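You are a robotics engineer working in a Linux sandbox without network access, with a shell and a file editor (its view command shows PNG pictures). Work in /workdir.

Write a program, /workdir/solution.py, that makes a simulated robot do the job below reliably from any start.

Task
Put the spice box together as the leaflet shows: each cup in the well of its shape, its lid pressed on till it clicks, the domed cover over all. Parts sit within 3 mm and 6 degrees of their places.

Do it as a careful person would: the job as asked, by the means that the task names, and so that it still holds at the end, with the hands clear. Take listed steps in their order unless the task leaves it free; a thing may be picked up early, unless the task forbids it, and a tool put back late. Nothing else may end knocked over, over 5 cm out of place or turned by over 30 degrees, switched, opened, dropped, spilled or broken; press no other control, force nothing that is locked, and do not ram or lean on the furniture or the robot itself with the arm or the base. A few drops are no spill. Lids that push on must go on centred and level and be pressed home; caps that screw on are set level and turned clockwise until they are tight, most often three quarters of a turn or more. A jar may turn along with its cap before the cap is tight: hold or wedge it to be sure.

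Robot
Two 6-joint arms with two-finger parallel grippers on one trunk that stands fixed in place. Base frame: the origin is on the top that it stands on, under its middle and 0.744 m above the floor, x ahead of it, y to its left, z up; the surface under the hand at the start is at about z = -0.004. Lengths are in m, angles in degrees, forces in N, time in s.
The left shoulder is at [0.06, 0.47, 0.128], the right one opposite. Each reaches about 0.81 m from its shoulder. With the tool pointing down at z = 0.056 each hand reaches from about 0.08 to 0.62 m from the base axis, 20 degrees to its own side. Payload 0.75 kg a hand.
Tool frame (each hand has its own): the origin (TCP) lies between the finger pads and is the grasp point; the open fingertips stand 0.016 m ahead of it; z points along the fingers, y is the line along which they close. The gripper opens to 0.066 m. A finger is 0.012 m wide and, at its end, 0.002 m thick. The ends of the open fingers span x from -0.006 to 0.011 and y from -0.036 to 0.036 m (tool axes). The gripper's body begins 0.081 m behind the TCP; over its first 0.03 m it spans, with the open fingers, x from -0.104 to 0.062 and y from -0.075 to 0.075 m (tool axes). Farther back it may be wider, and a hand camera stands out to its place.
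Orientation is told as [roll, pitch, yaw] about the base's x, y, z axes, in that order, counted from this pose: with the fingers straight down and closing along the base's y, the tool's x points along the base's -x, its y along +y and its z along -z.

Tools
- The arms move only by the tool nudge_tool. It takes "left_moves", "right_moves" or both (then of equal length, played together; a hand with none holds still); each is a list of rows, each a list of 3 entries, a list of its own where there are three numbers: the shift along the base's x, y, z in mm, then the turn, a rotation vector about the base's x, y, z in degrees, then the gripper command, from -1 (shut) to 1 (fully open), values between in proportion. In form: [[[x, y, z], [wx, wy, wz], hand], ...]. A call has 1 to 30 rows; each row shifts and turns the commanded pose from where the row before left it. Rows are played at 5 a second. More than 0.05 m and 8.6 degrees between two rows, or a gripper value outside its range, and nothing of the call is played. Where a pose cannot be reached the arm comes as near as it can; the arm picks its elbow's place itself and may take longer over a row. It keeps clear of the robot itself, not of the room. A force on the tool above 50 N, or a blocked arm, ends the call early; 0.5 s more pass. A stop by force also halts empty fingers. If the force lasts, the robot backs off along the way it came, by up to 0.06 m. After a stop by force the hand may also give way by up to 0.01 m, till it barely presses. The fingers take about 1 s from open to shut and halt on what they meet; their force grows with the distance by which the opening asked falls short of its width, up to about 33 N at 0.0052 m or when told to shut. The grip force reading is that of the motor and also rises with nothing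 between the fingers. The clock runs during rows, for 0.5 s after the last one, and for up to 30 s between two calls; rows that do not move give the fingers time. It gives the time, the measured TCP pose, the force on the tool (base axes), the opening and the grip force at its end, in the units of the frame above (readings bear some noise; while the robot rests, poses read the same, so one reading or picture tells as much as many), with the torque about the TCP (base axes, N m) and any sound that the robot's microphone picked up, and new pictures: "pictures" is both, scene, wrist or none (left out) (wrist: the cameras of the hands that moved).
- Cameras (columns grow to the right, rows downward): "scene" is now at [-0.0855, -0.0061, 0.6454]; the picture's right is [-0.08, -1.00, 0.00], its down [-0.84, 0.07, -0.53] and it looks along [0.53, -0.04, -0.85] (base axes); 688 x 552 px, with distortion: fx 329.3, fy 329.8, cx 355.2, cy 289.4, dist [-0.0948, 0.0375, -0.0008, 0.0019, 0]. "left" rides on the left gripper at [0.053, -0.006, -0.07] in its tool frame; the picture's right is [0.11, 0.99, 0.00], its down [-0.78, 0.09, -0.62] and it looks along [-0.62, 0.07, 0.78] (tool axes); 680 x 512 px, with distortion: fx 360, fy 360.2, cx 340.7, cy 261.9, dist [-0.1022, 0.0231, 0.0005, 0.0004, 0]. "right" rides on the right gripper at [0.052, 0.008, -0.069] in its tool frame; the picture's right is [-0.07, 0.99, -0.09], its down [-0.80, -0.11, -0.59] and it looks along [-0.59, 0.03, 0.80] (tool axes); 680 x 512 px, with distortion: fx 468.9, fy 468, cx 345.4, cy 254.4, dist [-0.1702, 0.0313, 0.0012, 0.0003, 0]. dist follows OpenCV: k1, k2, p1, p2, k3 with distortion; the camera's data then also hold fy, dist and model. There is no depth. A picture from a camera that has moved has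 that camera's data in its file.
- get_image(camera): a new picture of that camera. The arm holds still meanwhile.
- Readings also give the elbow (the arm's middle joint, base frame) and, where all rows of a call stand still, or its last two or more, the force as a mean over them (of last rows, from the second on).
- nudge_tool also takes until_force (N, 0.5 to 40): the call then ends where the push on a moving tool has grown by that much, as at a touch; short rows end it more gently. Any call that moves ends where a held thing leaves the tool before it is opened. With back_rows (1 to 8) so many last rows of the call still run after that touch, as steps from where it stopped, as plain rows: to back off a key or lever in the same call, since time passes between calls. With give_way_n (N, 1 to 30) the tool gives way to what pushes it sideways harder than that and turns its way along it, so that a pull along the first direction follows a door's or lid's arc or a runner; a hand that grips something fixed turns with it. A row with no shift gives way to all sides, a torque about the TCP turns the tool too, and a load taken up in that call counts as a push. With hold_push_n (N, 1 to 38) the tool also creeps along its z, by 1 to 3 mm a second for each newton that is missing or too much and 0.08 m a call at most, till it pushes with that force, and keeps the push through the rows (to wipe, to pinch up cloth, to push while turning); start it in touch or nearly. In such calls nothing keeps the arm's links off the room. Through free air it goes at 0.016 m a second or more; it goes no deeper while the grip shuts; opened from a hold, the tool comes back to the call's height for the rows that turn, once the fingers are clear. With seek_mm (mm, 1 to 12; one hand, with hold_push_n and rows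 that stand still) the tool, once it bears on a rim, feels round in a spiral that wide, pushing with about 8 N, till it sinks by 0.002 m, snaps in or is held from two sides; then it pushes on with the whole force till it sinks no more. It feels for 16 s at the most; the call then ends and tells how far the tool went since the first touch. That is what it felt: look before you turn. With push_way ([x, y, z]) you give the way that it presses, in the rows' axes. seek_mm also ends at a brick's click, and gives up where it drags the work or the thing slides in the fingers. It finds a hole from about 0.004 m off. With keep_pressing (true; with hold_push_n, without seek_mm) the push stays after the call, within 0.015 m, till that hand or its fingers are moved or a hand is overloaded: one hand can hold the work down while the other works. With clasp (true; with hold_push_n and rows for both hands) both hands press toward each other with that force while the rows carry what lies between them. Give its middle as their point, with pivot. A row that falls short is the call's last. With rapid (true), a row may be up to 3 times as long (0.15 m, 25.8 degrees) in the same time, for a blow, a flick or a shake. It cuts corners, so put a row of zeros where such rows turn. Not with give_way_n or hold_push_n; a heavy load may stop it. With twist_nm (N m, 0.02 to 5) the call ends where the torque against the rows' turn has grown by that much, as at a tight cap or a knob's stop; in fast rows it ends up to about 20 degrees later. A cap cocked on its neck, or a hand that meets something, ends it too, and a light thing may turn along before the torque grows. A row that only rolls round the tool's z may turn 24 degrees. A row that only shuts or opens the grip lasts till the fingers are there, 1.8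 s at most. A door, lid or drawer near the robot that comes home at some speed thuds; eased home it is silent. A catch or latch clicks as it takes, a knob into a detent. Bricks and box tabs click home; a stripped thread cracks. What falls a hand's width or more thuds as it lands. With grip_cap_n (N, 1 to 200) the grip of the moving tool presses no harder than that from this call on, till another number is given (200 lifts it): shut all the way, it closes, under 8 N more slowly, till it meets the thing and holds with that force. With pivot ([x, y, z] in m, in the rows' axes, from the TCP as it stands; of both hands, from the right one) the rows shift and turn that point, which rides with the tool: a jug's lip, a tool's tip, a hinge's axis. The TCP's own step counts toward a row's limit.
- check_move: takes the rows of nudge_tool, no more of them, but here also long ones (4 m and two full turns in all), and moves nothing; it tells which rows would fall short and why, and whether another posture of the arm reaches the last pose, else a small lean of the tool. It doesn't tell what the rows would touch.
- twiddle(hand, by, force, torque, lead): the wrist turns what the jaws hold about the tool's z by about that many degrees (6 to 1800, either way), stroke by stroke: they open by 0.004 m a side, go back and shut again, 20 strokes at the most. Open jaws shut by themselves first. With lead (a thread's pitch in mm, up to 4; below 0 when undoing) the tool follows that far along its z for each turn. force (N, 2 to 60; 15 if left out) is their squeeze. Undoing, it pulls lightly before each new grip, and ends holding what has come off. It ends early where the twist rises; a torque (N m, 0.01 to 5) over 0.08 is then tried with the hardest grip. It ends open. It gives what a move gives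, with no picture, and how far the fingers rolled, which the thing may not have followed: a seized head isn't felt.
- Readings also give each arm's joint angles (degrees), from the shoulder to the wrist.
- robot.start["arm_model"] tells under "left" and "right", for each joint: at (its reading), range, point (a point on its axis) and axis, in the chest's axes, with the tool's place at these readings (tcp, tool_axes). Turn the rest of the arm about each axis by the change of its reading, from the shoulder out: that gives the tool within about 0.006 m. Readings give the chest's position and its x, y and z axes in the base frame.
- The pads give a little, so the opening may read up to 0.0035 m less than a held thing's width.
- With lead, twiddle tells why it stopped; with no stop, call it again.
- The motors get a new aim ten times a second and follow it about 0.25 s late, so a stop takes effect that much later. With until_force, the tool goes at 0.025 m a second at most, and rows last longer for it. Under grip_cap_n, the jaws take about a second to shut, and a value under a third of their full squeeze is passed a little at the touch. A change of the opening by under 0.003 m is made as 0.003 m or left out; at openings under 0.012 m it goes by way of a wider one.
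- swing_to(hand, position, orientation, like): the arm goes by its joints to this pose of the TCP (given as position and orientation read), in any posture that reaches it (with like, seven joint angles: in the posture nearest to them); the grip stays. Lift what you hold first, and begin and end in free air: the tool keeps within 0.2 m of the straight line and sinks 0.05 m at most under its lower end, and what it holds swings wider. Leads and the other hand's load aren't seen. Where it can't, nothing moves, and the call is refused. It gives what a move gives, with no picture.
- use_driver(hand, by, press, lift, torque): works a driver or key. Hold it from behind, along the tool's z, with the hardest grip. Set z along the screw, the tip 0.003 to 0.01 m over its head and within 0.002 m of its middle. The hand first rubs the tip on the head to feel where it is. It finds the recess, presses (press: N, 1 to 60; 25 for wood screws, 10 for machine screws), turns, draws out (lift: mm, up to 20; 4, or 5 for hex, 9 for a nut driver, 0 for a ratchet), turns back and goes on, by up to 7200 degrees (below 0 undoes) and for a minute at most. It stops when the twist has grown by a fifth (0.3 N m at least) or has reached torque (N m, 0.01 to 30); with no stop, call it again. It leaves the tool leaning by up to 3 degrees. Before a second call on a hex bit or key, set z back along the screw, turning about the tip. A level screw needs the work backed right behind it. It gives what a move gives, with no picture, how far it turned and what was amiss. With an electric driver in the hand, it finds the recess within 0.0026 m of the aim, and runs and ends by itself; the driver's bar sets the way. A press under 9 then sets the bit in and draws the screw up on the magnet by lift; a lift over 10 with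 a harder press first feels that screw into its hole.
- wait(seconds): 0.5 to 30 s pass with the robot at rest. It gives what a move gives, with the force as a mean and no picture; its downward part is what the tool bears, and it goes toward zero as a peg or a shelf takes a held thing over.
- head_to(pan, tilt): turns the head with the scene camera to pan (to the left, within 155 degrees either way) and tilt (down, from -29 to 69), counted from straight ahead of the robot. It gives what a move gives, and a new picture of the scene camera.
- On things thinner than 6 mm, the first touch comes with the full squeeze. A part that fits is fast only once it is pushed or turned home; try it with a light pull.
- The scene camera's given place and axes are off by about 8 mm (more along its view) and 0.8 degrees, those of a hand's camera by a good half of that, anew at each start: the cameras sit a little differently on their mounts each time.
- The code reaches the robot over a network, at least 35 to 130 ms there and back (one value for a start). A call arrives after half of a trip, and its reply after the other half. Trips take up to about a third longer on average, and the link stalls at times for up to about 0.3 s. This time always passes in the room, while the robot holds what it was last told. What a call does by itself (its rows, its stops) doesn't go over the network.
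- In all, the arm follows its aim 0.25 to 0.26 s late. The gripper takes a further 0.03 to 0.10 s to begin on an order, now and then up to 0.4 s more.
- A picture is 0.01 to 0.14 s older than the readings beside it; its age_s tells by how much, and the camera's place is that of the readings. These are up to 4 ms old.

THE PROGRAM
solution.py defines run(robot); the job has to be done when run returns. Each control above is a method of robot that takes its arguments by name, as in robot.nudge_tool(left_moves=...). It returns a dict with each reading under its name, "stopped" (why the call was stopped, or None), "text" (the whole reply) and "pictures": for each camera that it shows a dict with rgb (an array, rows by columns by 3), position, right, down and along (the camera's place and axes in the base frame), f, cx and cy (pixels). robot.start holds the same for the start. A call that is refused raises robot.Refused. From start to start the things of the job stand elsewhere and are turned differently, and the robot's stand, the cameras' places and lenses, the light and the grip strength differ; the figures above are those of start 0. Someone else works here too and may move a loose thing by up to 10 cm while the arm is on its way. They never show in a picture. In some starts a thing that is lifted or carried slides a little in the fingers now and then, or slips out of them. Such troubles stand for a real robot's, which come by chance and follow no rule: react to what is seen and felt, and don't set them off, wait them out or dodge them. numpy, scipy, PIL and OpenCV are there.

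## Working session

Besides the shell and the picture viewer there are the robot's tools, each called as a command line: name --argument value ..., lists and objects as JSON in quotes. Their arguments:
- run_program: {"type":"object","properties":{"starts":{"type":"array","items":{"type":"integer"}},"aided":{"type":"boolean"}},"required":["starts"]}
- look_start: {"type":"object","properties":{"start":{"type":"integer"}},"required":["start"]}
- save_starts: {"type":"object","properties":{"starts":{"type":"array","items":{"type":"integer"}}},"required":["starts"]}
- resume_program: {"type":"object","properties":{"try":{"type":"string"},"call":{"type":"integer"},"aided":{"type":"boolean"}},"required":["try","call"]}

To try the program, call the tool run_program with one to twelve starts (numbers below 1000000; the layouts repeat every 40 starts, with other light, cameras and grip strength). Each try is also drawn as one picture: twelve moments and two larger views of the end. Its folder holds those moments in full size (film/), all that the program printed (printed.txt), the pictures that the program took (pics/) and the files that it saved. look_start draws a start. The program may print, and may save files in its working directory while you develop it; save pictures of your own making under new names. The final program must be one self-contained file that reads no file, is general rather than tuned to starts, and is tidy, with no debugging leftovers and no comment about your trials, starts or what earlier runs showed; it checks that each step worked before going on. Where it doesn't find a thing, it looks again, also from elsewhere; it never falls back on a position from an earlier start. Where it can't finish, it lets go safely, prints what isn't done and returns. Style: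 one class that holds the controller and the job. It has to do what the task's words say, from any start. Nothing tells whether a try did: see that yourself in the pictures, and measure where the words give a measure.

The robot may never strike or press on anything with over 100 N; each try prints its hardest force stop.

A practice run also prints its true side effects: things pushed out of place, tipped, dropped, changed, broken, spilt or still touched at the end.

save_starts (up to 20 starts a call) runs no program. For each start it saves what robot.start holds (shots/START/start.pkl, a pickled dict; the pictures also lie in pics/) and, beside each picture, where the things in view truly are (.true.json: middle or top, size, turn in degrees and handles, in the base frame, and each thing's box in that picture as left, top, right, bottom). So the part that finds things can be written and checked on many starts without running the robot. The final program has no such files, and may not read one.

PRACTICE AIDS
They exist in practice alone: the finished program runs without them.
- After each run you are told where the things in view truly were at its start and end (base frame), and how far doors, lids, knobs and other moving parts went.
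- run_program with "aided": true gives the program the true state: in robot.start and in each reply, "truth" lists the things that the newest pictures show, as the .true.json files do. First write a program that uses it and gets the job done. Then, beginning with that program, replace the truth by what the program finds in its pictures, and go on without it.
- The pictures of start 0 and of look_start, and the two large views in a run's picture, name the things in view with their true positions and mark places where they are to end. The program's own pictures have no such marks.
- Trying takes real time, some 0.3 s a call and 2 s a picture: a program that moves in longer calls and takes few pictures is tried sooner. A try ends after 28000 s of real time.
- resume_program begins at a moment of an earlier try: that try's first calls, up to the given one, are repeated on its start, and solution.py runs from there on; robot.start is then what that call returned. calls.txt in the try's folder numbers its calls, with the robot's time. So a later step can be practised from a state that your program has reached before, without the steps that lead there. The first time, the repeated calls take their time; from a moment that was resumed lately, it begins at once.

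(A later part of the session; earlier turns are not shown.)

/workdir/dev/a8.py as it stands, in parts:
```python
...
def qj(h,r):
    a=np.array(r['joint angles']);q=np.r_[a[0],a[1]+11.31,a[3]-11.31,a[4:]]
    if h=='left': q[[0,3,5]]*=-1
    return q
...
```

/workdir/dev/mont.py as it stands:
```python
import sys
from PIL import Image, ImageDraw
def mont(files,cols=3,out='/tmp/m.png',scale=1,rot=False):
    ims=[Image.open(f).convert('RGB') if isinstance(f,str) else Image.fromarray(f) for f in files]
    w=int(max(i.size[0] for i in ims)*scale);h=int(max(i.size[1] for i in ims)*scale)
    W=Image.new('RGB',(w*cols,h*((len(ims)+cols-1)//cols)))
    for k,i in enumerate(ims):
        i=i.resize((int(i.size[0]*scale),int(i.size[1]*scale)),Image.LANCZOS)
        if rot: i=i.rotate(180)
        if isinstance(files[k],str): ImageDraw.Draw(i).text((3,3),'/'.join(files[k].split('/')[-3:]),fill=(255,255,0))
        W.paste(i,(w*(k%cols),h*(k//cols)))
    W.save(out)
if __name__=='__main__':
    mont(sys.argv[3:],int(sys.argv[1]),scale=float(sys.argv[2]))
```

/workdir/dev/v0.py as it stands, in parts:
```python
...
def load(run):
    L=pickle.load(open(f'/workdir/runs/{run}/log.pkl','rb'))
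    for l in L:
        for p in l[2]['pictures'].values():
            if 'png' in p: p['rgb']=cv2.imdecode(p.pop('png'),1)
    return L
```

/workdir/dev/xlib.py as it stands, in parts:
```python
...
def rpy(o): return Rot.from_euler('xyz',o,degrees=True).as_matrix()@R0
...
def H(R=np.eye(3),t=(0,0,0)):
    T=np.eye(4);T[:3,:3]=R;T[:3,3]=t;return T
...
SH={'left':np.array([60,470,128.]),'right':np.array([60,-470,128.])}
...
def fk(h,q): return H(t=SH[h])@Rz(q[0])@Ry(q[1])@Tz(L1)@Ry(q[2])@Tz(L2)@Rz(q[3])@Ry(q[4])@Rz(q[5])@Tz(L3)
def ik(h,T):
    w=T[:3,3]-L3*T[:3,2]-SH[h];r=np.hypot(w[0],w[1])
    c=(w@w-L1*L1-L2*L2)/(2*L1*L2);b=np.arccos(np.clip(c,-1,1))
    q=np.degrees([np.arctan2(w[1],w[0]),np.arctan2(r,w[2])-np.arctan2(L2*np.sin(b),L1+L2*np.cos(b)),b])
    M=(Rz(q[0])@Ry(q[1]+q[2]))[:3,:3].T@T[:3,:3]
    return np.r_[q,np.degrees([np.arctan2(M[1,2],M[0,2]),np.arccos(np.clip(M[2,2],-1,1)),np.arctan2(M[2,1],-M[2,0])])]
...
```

```bash
cd /workdir/dev; cat > a9.py <<'E'
from a8 import *
for s in (6,1):
    O=pickle.load(open(f'../runs/007_start{s}/out.pkl','rb'))
    for h in SH:
        D=[o for o in O if o[0]==h and o[1]!='wide']
        Q=np.array([qj(h,o[3]) for o in D]);Qp=np.array([ik(h,H(rpy(o[3]['orientation']),np.array(o[3]['position'])*1000)) for o in D])
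        F=np.array([o[3]['contact_force']+o[3]['wrist_torque'] for o in D])
        T=[fk(h,o[2]) for o in D]
        for g in (1e-6,.5,1,2):
            C=np.array([ik(h,H(t[:3,:3],np.round(t[:3,3]/g)*g)) for t in T])
            A=np.c_[Qp-C,np.ones(len(C))];w=np.linalg.lstsq(A,F,rcond=None)[0]
            print(s,h,g,(A@w-F).std(0),F.std(0))
        if s==6 and h=='right':
            for t,o in list(zip(T,D))[34:68]: print(t[:3,3],np.array(o[3]['position'])*1000,o[3]['orientation'],o[3]['contact_force'],o[3]['wrist_torque'])
E
python3 a9.py
```

```text
6 left 1e-06 [1.096 2.67  1.493 0.09  0.062 0.031] [2.339 6.554 3.334 0.102 0.068 0.045]
6 left 0.5 [1.133 2.81  1.533 0.09  0.062 0.032] [2.339 6.554 3.334 0.102 0.068 0.045]
6 left 1 [1.173 2.876 1.561 0.091 0.063 0.033] [2.339 6.554 3.334 0.102 0.068 0.045]
6 left 2 [1.136 3.055 1.595 0.087 0.061 0.033] [2.339 6.554 3.334 0.102 0.068 0.045]
6 right 1e-06 [1.106 2.893 1.508 0.095 0.06  0.037] [2.207 5.908 2.762 0.106 0.075 0.039]
6 right 0.5 [1.135 2.948 1.505 0.095 0.059 0.037] [2.207 5.908 2.762 0.106 0.075 0.039]
6 right 1 [1.202 3.129 1.637 0.095 0.06  0.038] [2.207 5.908 2.762 0.106 0.075 0.039]
6 right 2 [1.282 3.335 1.613 0.094 0.058 0.038] [2.207 5.908 2.762 0.106 0.075 0.039]
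[215.436 -42.944 224.635] [213.2 -43.1 215.3] [-0.1, 0.5, 70.0] [0.1, 3.5, 0.7] [-0.13, -0.02, -0.08]
[215.316 -43.272 224.63 ] [213.2 -43.1 215.3] [-0.1, 0.5, 70.0] [0.0, 4.3, 1.3] [-0.15, -0.08, -0.05]
[215.197 -43.599 224.625] [213.2 -43.1 215.3] [-0.1, 0.5, 70.0] [1.7, 3.9, 1.8] [-0.21, -0.01, -0.11]
[215.078 -43.927 224.621] [212.7 -44.6 216.1] [-0.1, 0.9, 70.0] [-3.7, -9.6, -4.7] [0.11, 0.04, -0.02]
[214.959 -44.254 224.618] [212.7 -44.6 216.1] [-0.1, 0.9, 70.0] [-2.2, -5.9, -2.8] [0.0, 0.09, -0.02]
[214.84  -44.582 224.615] [212.7 -44.6 216.1] [-0.1, 0.9, 70.0] [-2.9, -4.9, -2.5] [0.0, 0.11, -0.07]
[214.72  -44.909 224.613] [212.7 -44.6 216.1] [-0.1, 0.9, 70.0] [-2.4, -5.3, -2.3] [-0.01, 0.06, -0.05]
[214.601 -45.237 224.612] [212.7 -44.5 216.1] [-0.1, 0.9, 70.0] [0.2, 2.0, 1.1] [-0.09, 0.14, -0.09]
[214.482 -45.564 224.611] [212.5 -45.8 216.2] [-0.2, 1.2, 70.0] [-2.4, -3.9, -1.8] [0.16, 0.01, -0.11]
[214.363 -45.892 224.61 ] [212.5 -45.8 216.2] [-0.2, 1.2, 70.0] [-2.4, -3.4, -2.0] [0.19, -0.02, -0.05]
[214.244 -46.219 224.611] [212.2 -46.4 216.2] [-0.2, 1.4, 70.0] [-2.1, -4.6, -2.8] [0.15, 0.01, -0.05]
[214.124 -46.547 224.612] [212.2 -46.4 216.2] [-0.2, 1.4, 70.0] [-2.1, -2.7, -2.6] [0.1, 0.08, -0.04]
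[214.244 -46.219 224.611] [212.1 -46.5 216.2] [-0.2, 1.4, 70.0] [-3.5, -7.1, -4.8] [0.11, 0.06, -0.06]
[214.363 -45.892 224.61 ] [212.1 -46.5 216.2] [-0.2, 1.5, 70.0] [-2.7, -8.5, -4.6] [0.14, 0.03, -0.02]
[214.482 -45.564 224.611] [212.1 -46.5 216.2] [-0.2, 1.5, 70.0] [-3.4, -7.5, -4.7] [0.11, 0.05, -0.06]
[214.601 -45.237 224.612] [212.1 -46.5 216.3] [-0.2, 1.4, 70.0] [-5.7, -12.3, -5.8] [0.06, 0.03, -0.12]
[214.72  -44.909 224.613] [212.1 -46.4 216.3] [-0.2, 1.4, 70.0] [-4.7, -12.1, -4.6] [0.05, 0.05, -0.08]
[214.84  -44.582 224.615] [212.8 -44.6 216.1] [-0.1, 1.0, 70.1] [-1.4, 0.7, -0.4] [-0.14, -0.03, -0.11]
[214.959 -44.254 224.618] [212.8 -44.5 216.1] [0.0, 0.9, 70.1] [-0.8, 0.6, 0.4] [-0.15, -0.05, -0.08]
[215.078 -43.927 224.621] [212.8 -44.5 216.1] [0.0, 0.9, 70.1] [-2.7, -5.5, -1.5] [-0.07, -0.07, -0.12]
[215.197 -43.599 224.625] [212.8 -44.5 216.1] [0.0, 0.9, 70.1] [-2.3, -5.1, -2.4] [-0.06, -0.08, -0.07]
[215.316 -43.272 224.63 ] [212.8 -44.5 216.1] [0.0, 0.9, 70.1] [-3.3, -5.6, -2.8] [-0.08, -0.08, -0.09]
[215.436 -42.944 224.635] [214.  -42.5 216.6] [-0.1, 0.2, 70.1] [1.9, 5.4, 3.1] [-0.1, 0.13, -0.04]
[215.555 -42.617 224.641] [214.1 -42.5 216.6] [-0.2, 0.2, 70.1] [0.6, 5.0, 2.9] [-0.09, 0.16, -0.07]
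[215.674 -42.289 224.647] [214.1 -42.5 216.6] [-0.2, 0.2, 70.1] [-2.3, -1.5, -0.4] [0.06, 0.03, -0.07]
[215.793 -41.962 224.654] [214.1 -42.4 216.6] [-0.2, 0.2, 70.1] [-0.5, -1.3, -0.4] [0.11, 0.07, -0.08]
[215.912 -41.634 224.662] [214.  -42.5 216.6] [-0.2, 0.2, 70.1] [-1.7, -3.6, -1.6] [-0.07, -0.01, -0.03]
[216.032 -41.307 224.67 ] [214.  -42.5 216.6] [-0.2, 0.2, 70.1] [-1.8, -3.0, -2.2] [-0.05, -0.03, -0.1]
[216.151 -40.979 224.679] [214.  -42.5 216.6] [-0.2, 0.2, 70.1] [-4.2, -11.2, -4.7] [0.04, -0.05, -0.07]
[216.27  -40.652 224.688] [214.  -42.5 216.6] [-0.2, 0.2, 70.1] [-3.8, -10.3, -6.4] [0.04, -0.08, -0.02]
[216.389 -40.325 224.698] [214.1 -40.5 216.7] [0.0, -0.3, 70.1] [0.5, 1.2, 0.8] [-0.17, -0.04, -0.07]
[216.508 -39.997 224.709] [214.1 -40.4 216.7] [0.0, -0.3, 70.1] [-1.9, -5.5, -2.7] [-0.02, -0.1, -0.08]
[216.627 -39.67  224.72 ] [214.1 -40.4 216.7] [0.0, -0.3, 70.1] [-3.1, -4.5, -2.6] [-0.02, -0.04, -0.06]
[216.746 -39.343 224.732] [214.1 -40.4 216.7] [0.0, -0.3, 70.1] [-2.3, -4.5, -2.0] [-0.05, -0.08, -0.1]
1 left 1e-06 [1.214 2.807 1.495 0.087 0.054 0.056] [2.449 6.635 3.088 0.098 0.062 0.069]
1 left 0.5 [1.189 2.757 1.473 0.087 0.054 0.057] [2.449 6.635 3.088 0.098 0.062 0.069]
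1 left 1 [1.297 3.019 1.556 0.086 0.054 0.057] [2.449 6.635 3.088 0.098 0.062 0.069]
1 left 2 [1.396 3.35  1.705 0.085 0.054 0.058] [2.449 6.635 3.088 0.098 0.062 0.069]
1 right 1e-06 [1.26  3.341 1.776 0.102 0.059 0.049] [2.382 6.74  3.247 0.12  0.072 0.073]
1 right 0.5 [1.284 3.416 1.802 0.102 0.058 0.053] [2.382 6.74  3.247 0.12  0.072 0.073]
1 right 1 [1.272 3.435 1.787 0.1   0.058 0.053] [2.382 6.74  3.247 0.12  0.072 0.073]
1 right 2 [1.381 3.764 1.924 0.103 0.058 0.054] [2.382 6.74  3.247 0.12  0.072 0.073]
```

```bash
cd /workdir/dev; ls ../runs/004_start0/pics ../runs/002_start0/pics | grep png | tr '\n' ' '; python3 -c "
from v0 import *
L=load('004_start0')
for i,l in enumerate(L):
    if l[2]['pictures']: print(i,l[0],list(l[2]['pictures']),end='; ')
"; cat a5.py | head -60
```

```text
000_left.png 000_right.png 000_scene.png 007_scene.png 008_scene.png 009_scene.png 016_right.png 019_right.png 022_right.png 026_right.png 029_right.png 030_right.png 031_right.png 033_right.png 034_right.png 035_right.png 036_right.png 037_right.png 038_right.png 039_right.png 041_right.png 042_right.png 043_right.png 044_right.png 045_right.png 046_right.png 047_right.png 049_right.png 050_right.png 051_right.png 052_right.png 053_right.png 054_right.png 055_right.png 057_right.png 058_right.png 059_right.png 060_right.png 061_right.png 062_right.png 063_right.png 065_right.png 066_right.png 067_right.png 068_right.png 069_right.png 070_right.png 071_right.png 073_right.png 074_right.png 075_right.png 076_right.png 077_right.png 078_right.png 079_right.png 081_right.png 082_right.png 083_right.png 088_right.png 091_right.png 095_right.png 098_right.png 101_right.png 104_right.png 105_right.png 106_right.png 107_right.png 112_right.png 116_right.png 117_scene.png 000_left.png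 000_right.png 000_scene.png 013_left.png 014_right.png 016_left.png 017_right.png 024_left.png 025_right.png 028_left.png 029_right.png 031_left.png 032_right.png 034_left.png 035_right.png 038_left.png 039_right.png 047_left.png 048_right.png 051_left.png 052_right.png 054_left.png 055_right.png 057_left.png 058_right.png 060_left.png 061_right.png 064_left.png 065_right.png 067_left.png 068_right.png 070_left.png 071_right.png 076_left.png 077_right.png 082_left.png 083_right.png 087_left.png 088_right.png 093_left.png 094_right.png 100_left.png 101_right.png 105_left.png 106_right.png 111_left.png 112_right.png 114_left.png 115_right.png 121_left.png 122_right.png 124_left.png 125_right.png 128_left.png 129_right.png 131_left.png 132_right.png 133_scene.png 135_left.png 136_right.png 144_left.png 146_left.png 149_left.png 0 start ['scene', 'right', 'left']; 9 get_image:hover ['left']; 10 get_image:hover ['right']; 12 get_image:hover ['left']; 13 get_image:hover ['right']; 19 get_image:atlid ['left']; 20 get_image:atlid ['right']; 22 get_image:gripped ['left']; 23 get_image:gripped ['right']; 25 get_image:lifted ['left']; 26 get_image:lifted ['right']; 28 get_image:show ['left']; 29 get_image:show ['right']; 31 get_image:show ['left']; 32 get_image:show ['right']; 39 get_image:above ['left']; 40 get_image:above ['right']; 42 get_image:down ['left']; 43 get_image:down ['right']; 45 get_image:down ['left']; 46 get_image:down ['right']; 48 get_image:down ['left']; 49 get_image:down ['right']; 51 get_image:down ['left']; 52 get_image:down ['right']; 54 get_image:down ['left']; 55 get_image:down ['right']; 57 get_image:down ['left']; 58 get_image:down ['right']; 60 get_image:down ['left']; 61 get_image:down ['right']; 65 get_image:press ['left']; 66 get_image:press ['right'];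 70 get_image:press ['left']; 71 get_image:press ['right']; 75 get_image:press ['left']; 76 get_image:press ['right']; 80 get_image:press ['left']; 81 get_image:press ['right']; 86 get_image:released ['left']; 87 get_image:released ['right']; 90 get_image:after ['left']; 91 get_image:after ['right']; 95 get_image:cover ['left']; 96 get_image:cover ['right']; 98 get_image:cover ['left']; 99 get_image:cover ['right']; 104 get_image:atcover ['left']; 105 get_image:atcover ['right']; 107 get_image:gripped ['left']; 108 get_image:gripped ['right']; 110 get_image:lifted ['left']; 111 get_image:lifted ['right']; 113 get_image:tilted ['left']; 114 get_image:tilted ['right']; 115 get_image: ['scene']; 117 get_image:lifted ['left']; 118 get_image:lifted ['right']; 124 get_image:gripper ['left']; 126 get_image:gripper ['left']; 128 get_image:gripper ['left']; from b0 import *
from xlib import ik,fk,jac,torques
np.set_printoptions(precision=2)
D=pickle.load(open('cal.pkl','rb'))
def grav(q):
    s=lambda a:np.sin(np.radians(a));c=lambda a:np.cos(np.radians(a))
    f=q[1]+q[2]
    zr=s(f)*c(q[4])+c(f)*s(q[4])*c(q[3])
    return np.array([0,s(q[1])*1.0+s(f)*.6+zr*.2,s(f)+zr*.3,-s(f)*s(q[4])*s(q[3]),c(f)*s(q[4])+s(f)*c(q[4])*c(q[3]),0])
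for s in (0,1,6,12):
    for h in ('left','right'):
        dd=[v for v in D if v['h']==h and v['s']==s]
        q=np.array([ik(h,v['read']) for v in dd]);tau=np.array([torques(h,a,v['F'],v['M']) for a,v in zip(q,dd)]);G=np.array([grav(a) for a in q])
        E=lambda x:np.array([ik(h,H(v['cmd'][:3,:3]@rv(x[3:6]),v['cmd'][:3,3]+x[:3])) for v in dd])-q-x[6:12]*G
        def f(x): return np.r_[np.ravel(E(x)-x[12:]*tau),x*.003]
        r=least_squares(f,np.zeros(18));x=r.x;print(s,h,x[:6],'sag',x[6:12],'deg/Nm',x[12:],'res',r.fun[:-18].reshape(-1,6).std(0),'\n       band',np.percentile(abs(E(x)),70,axis=0),np.percentile(abs(tau),70,axis=0))
```

```bash
cd /workdir/runs/004_start0/pics; python3 ../../../dev/mont.py 3 0.9 013_left.png 014_right.png 047_left.png 048_right.png 105_left.png 106_right.png 115_right.png 129_right.png 131_left.png
```

```text
(no output)
```

View /tmp/m.png

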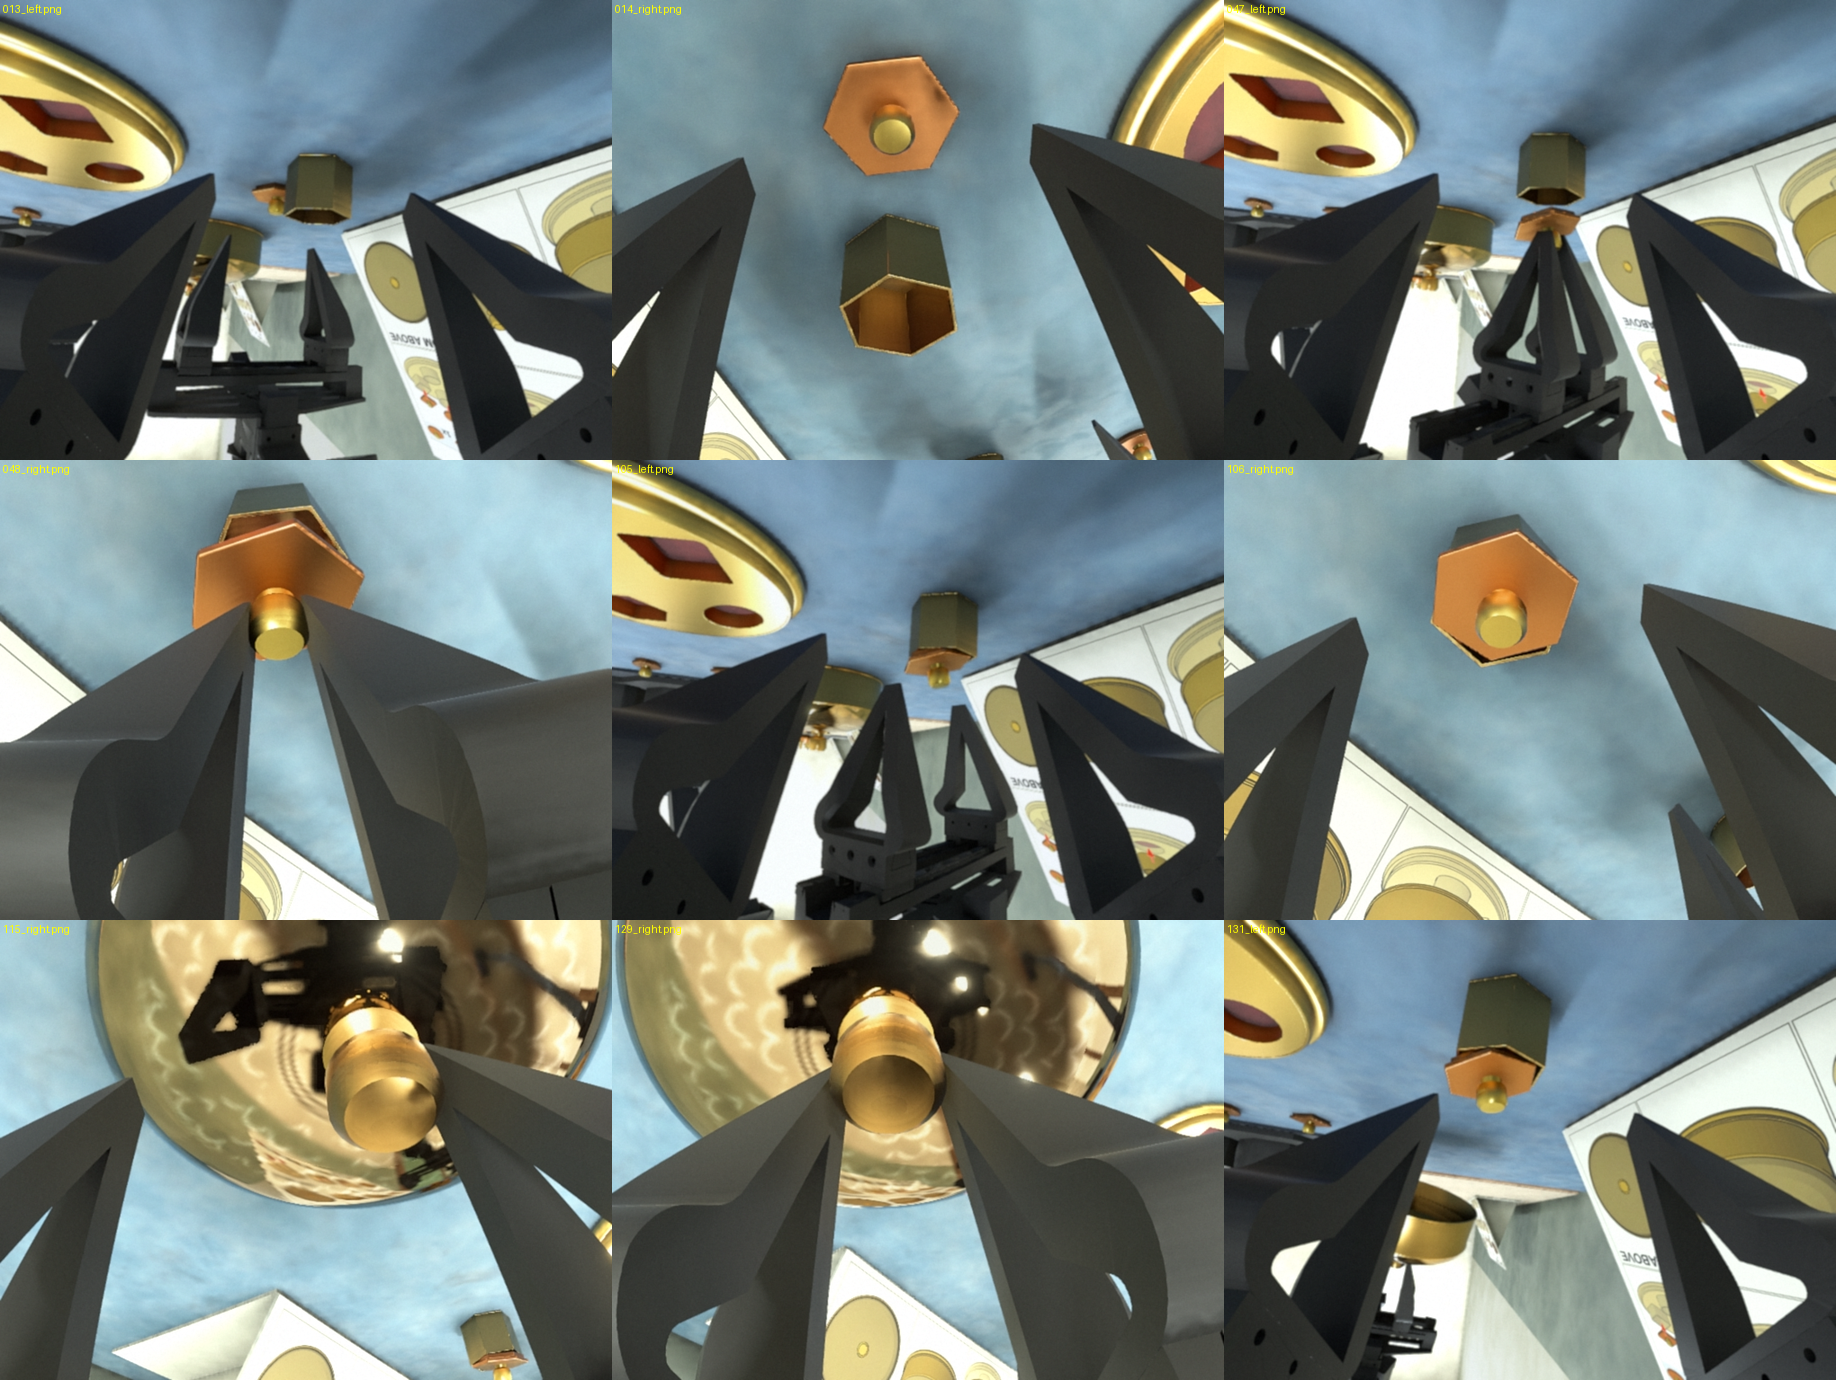

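```bash
cd /workdir/runs/004_start0/pics; python3 ../../../dev/mont.py 4 0.7 017_right.png 025_right.png 029_right.png 032_right.png 035_right.png 039_right.png 061_right.png 071_right.png 024_left.png 034_left.png 038_left.png 070_left.png; cat /workdir/dev/x3.py | head -50
```

```text
def run(robot):
    x=Y(robot)
    x.setup({'left':np.array([1.16,-0.88,0.49,-2.84,0.31,-1.39]),'right':np.array([0.86,-0.45,0.19,-0.7,-1.75,0.74])})
    def tool(p,yaw,tilt=0,tip=(4,0,16)):
        R=rv([0,0,yaw])@rv([0,-tilt,0])@R0;return H(R,np.array(p,float)-R@np.array(tip,float))
    try:
        for h in SH: x.park(h)
        both=lambda t:(x.pic('left',t),x.pic('right',t))
        x.move('left',tool([275,90,150],-72,40),joint=True)
        x.move('left',tool([275,90,45],-72,40))
        h='right'
        Ld=x.obj('hexagonal copper lid')[:3,3]
        x.move(h,tool(Ld+[0,0,150],87),joint=True)
        x.move(h,tool(Ld+[0,0,45],87));both('hover');x.call('wait',seconds=2);both('hover')
        Ld=x.obj('hexagonal copper lid')[:3,3];print(Ld)
        for z in (25,25,25,9,9): x.move(h,tool(Ld+[0,0,z],87),step=6)
        both('atlid');x.grip(h,0);both('gripped')
        x.move(h,tool(Ld+[0,0,60],87),step=10);both('lifted')
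        x.move(h,tool([300,20,75],87));both('show')
        x.move(h,tool([300,20,75],87,35));both('show')
        x.move(h,tool([300,20,75],87,0))
        Cp=x.obj('hexagonal spice cup')[:3,3];print(Cp)
        for z in (60,60,60,52,52): x.move(h,tool(Cp+[0,0,z],60),step=6)
        both('above')
        for z in (46,44,42,41,40,39,38): x.move(h,tool(Cp+[0,0,z],60),step=3,tag='down%d'%z);both('down')
        for i in range(14):
            o=x.lgo(h,H(t=[0,0,-2])@x.C[h],still=3,tag='press');print(i,x.true(h)[:3,3],o['right_mean force'],o['right_wrist_torque'],[l for l in o['text'].split('\n') if not l.startswith(('left_','right','chest','head'))])
            if i%3==2: both('press')
            if o['right_mean force'][2]>36: break
        x.e[h]*=0
        x.lgo(h,H(t=[0,0,2*i])@x.C[h]);x.grip(h,25);both('released')
        x.move(h,tool(Cp+[0,0,80],60),step=6);x.grip(h,66);both('after')
        Cv=x.obj('domed cover')[:3,3]
        x.move(h,tool(Cp+[0,0,140],60))
        x.move('left',tool([275,-20,70],-88,40))
        x.move(h,tool(Cv+[0,0,130],60));both('cover');x.call('wait',seconds=2);both('cover');Cv=x.obj('domed cover')[:3,3]
        for z in (105,105,74,74): x.move(h,tool(Cv+[0,0,z],60),step=6)
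        both('atcover');x.grip(h,0);both('gripped')
        x.move(h,tool(Cv+[0,0,150],60),step=10);both('lifted')
        x.move(h,tool(Cv+[0,0,150],90,30),step=10);both('tilted');x.pic('scene')
        x.move(h,tool(Cv+[0,0,150],60),step=10);both('lifted')
        x.move(h,tool(Cv+[0,0,74],60),step=6);x.grip(h,66)
        x.move(h,tool(Cv+[0,0,150],60),step=10)
        x.move('left',tool([275,170,150],-90,50))
        for yaw in (0,90,180):
            x.move(h,tool([275,-130,120],yaw));x.pic('left','gripper')
    finally:
        x.save()
```

View /tmp/m.png

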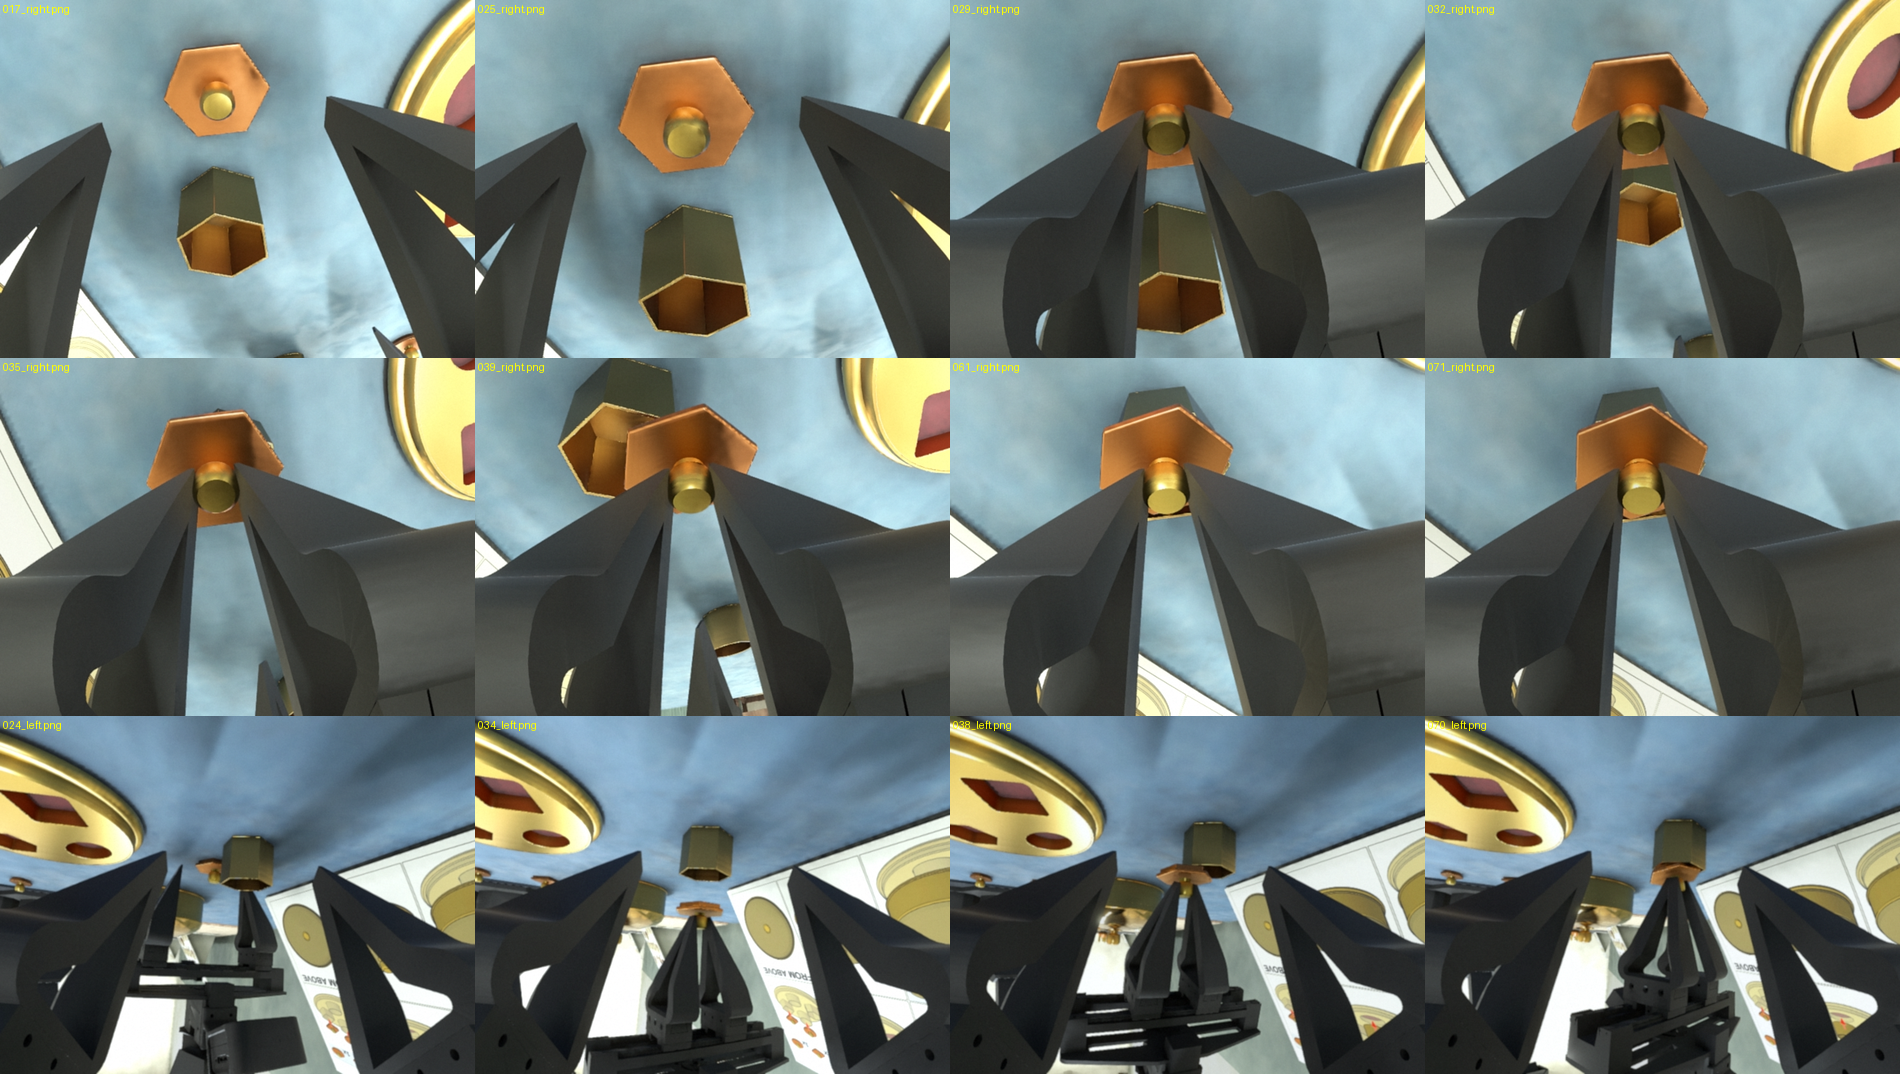

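```bash
cd /workdir/dev; cat > s1.py <<'E'
from v0 import *
ims=[]
P=[]
for r in ('003_start0','003_start1','003_start6','003_start12'):
    L=load(r);P.append([l[2]['pictures']['scene'] for l in L if 'scene' in l[2]['pictures']][1])
for s in (3,8,14,17):
    P.append(pickle.load(open(f'../shots/{s}/start.pkl','rb'))['pictures']['scene'])
for p in P:
    im=cv2.GaussianBlur(p['rgb'].astype(np.float32),(0,0),.8)
    w=(im[...,0]-im[...,2])/(im.sum(2)+20)
    ims+=[p['rgb'],cv2.applyColorMap(np.clip(128+w*500,0,255).astype(np.uint8),cv2.COLORMAP_JET)[...,::-1].copy()]
mont(ims,4,scale=.7)
E
python3 s1.py
```

```text
(no output)
```

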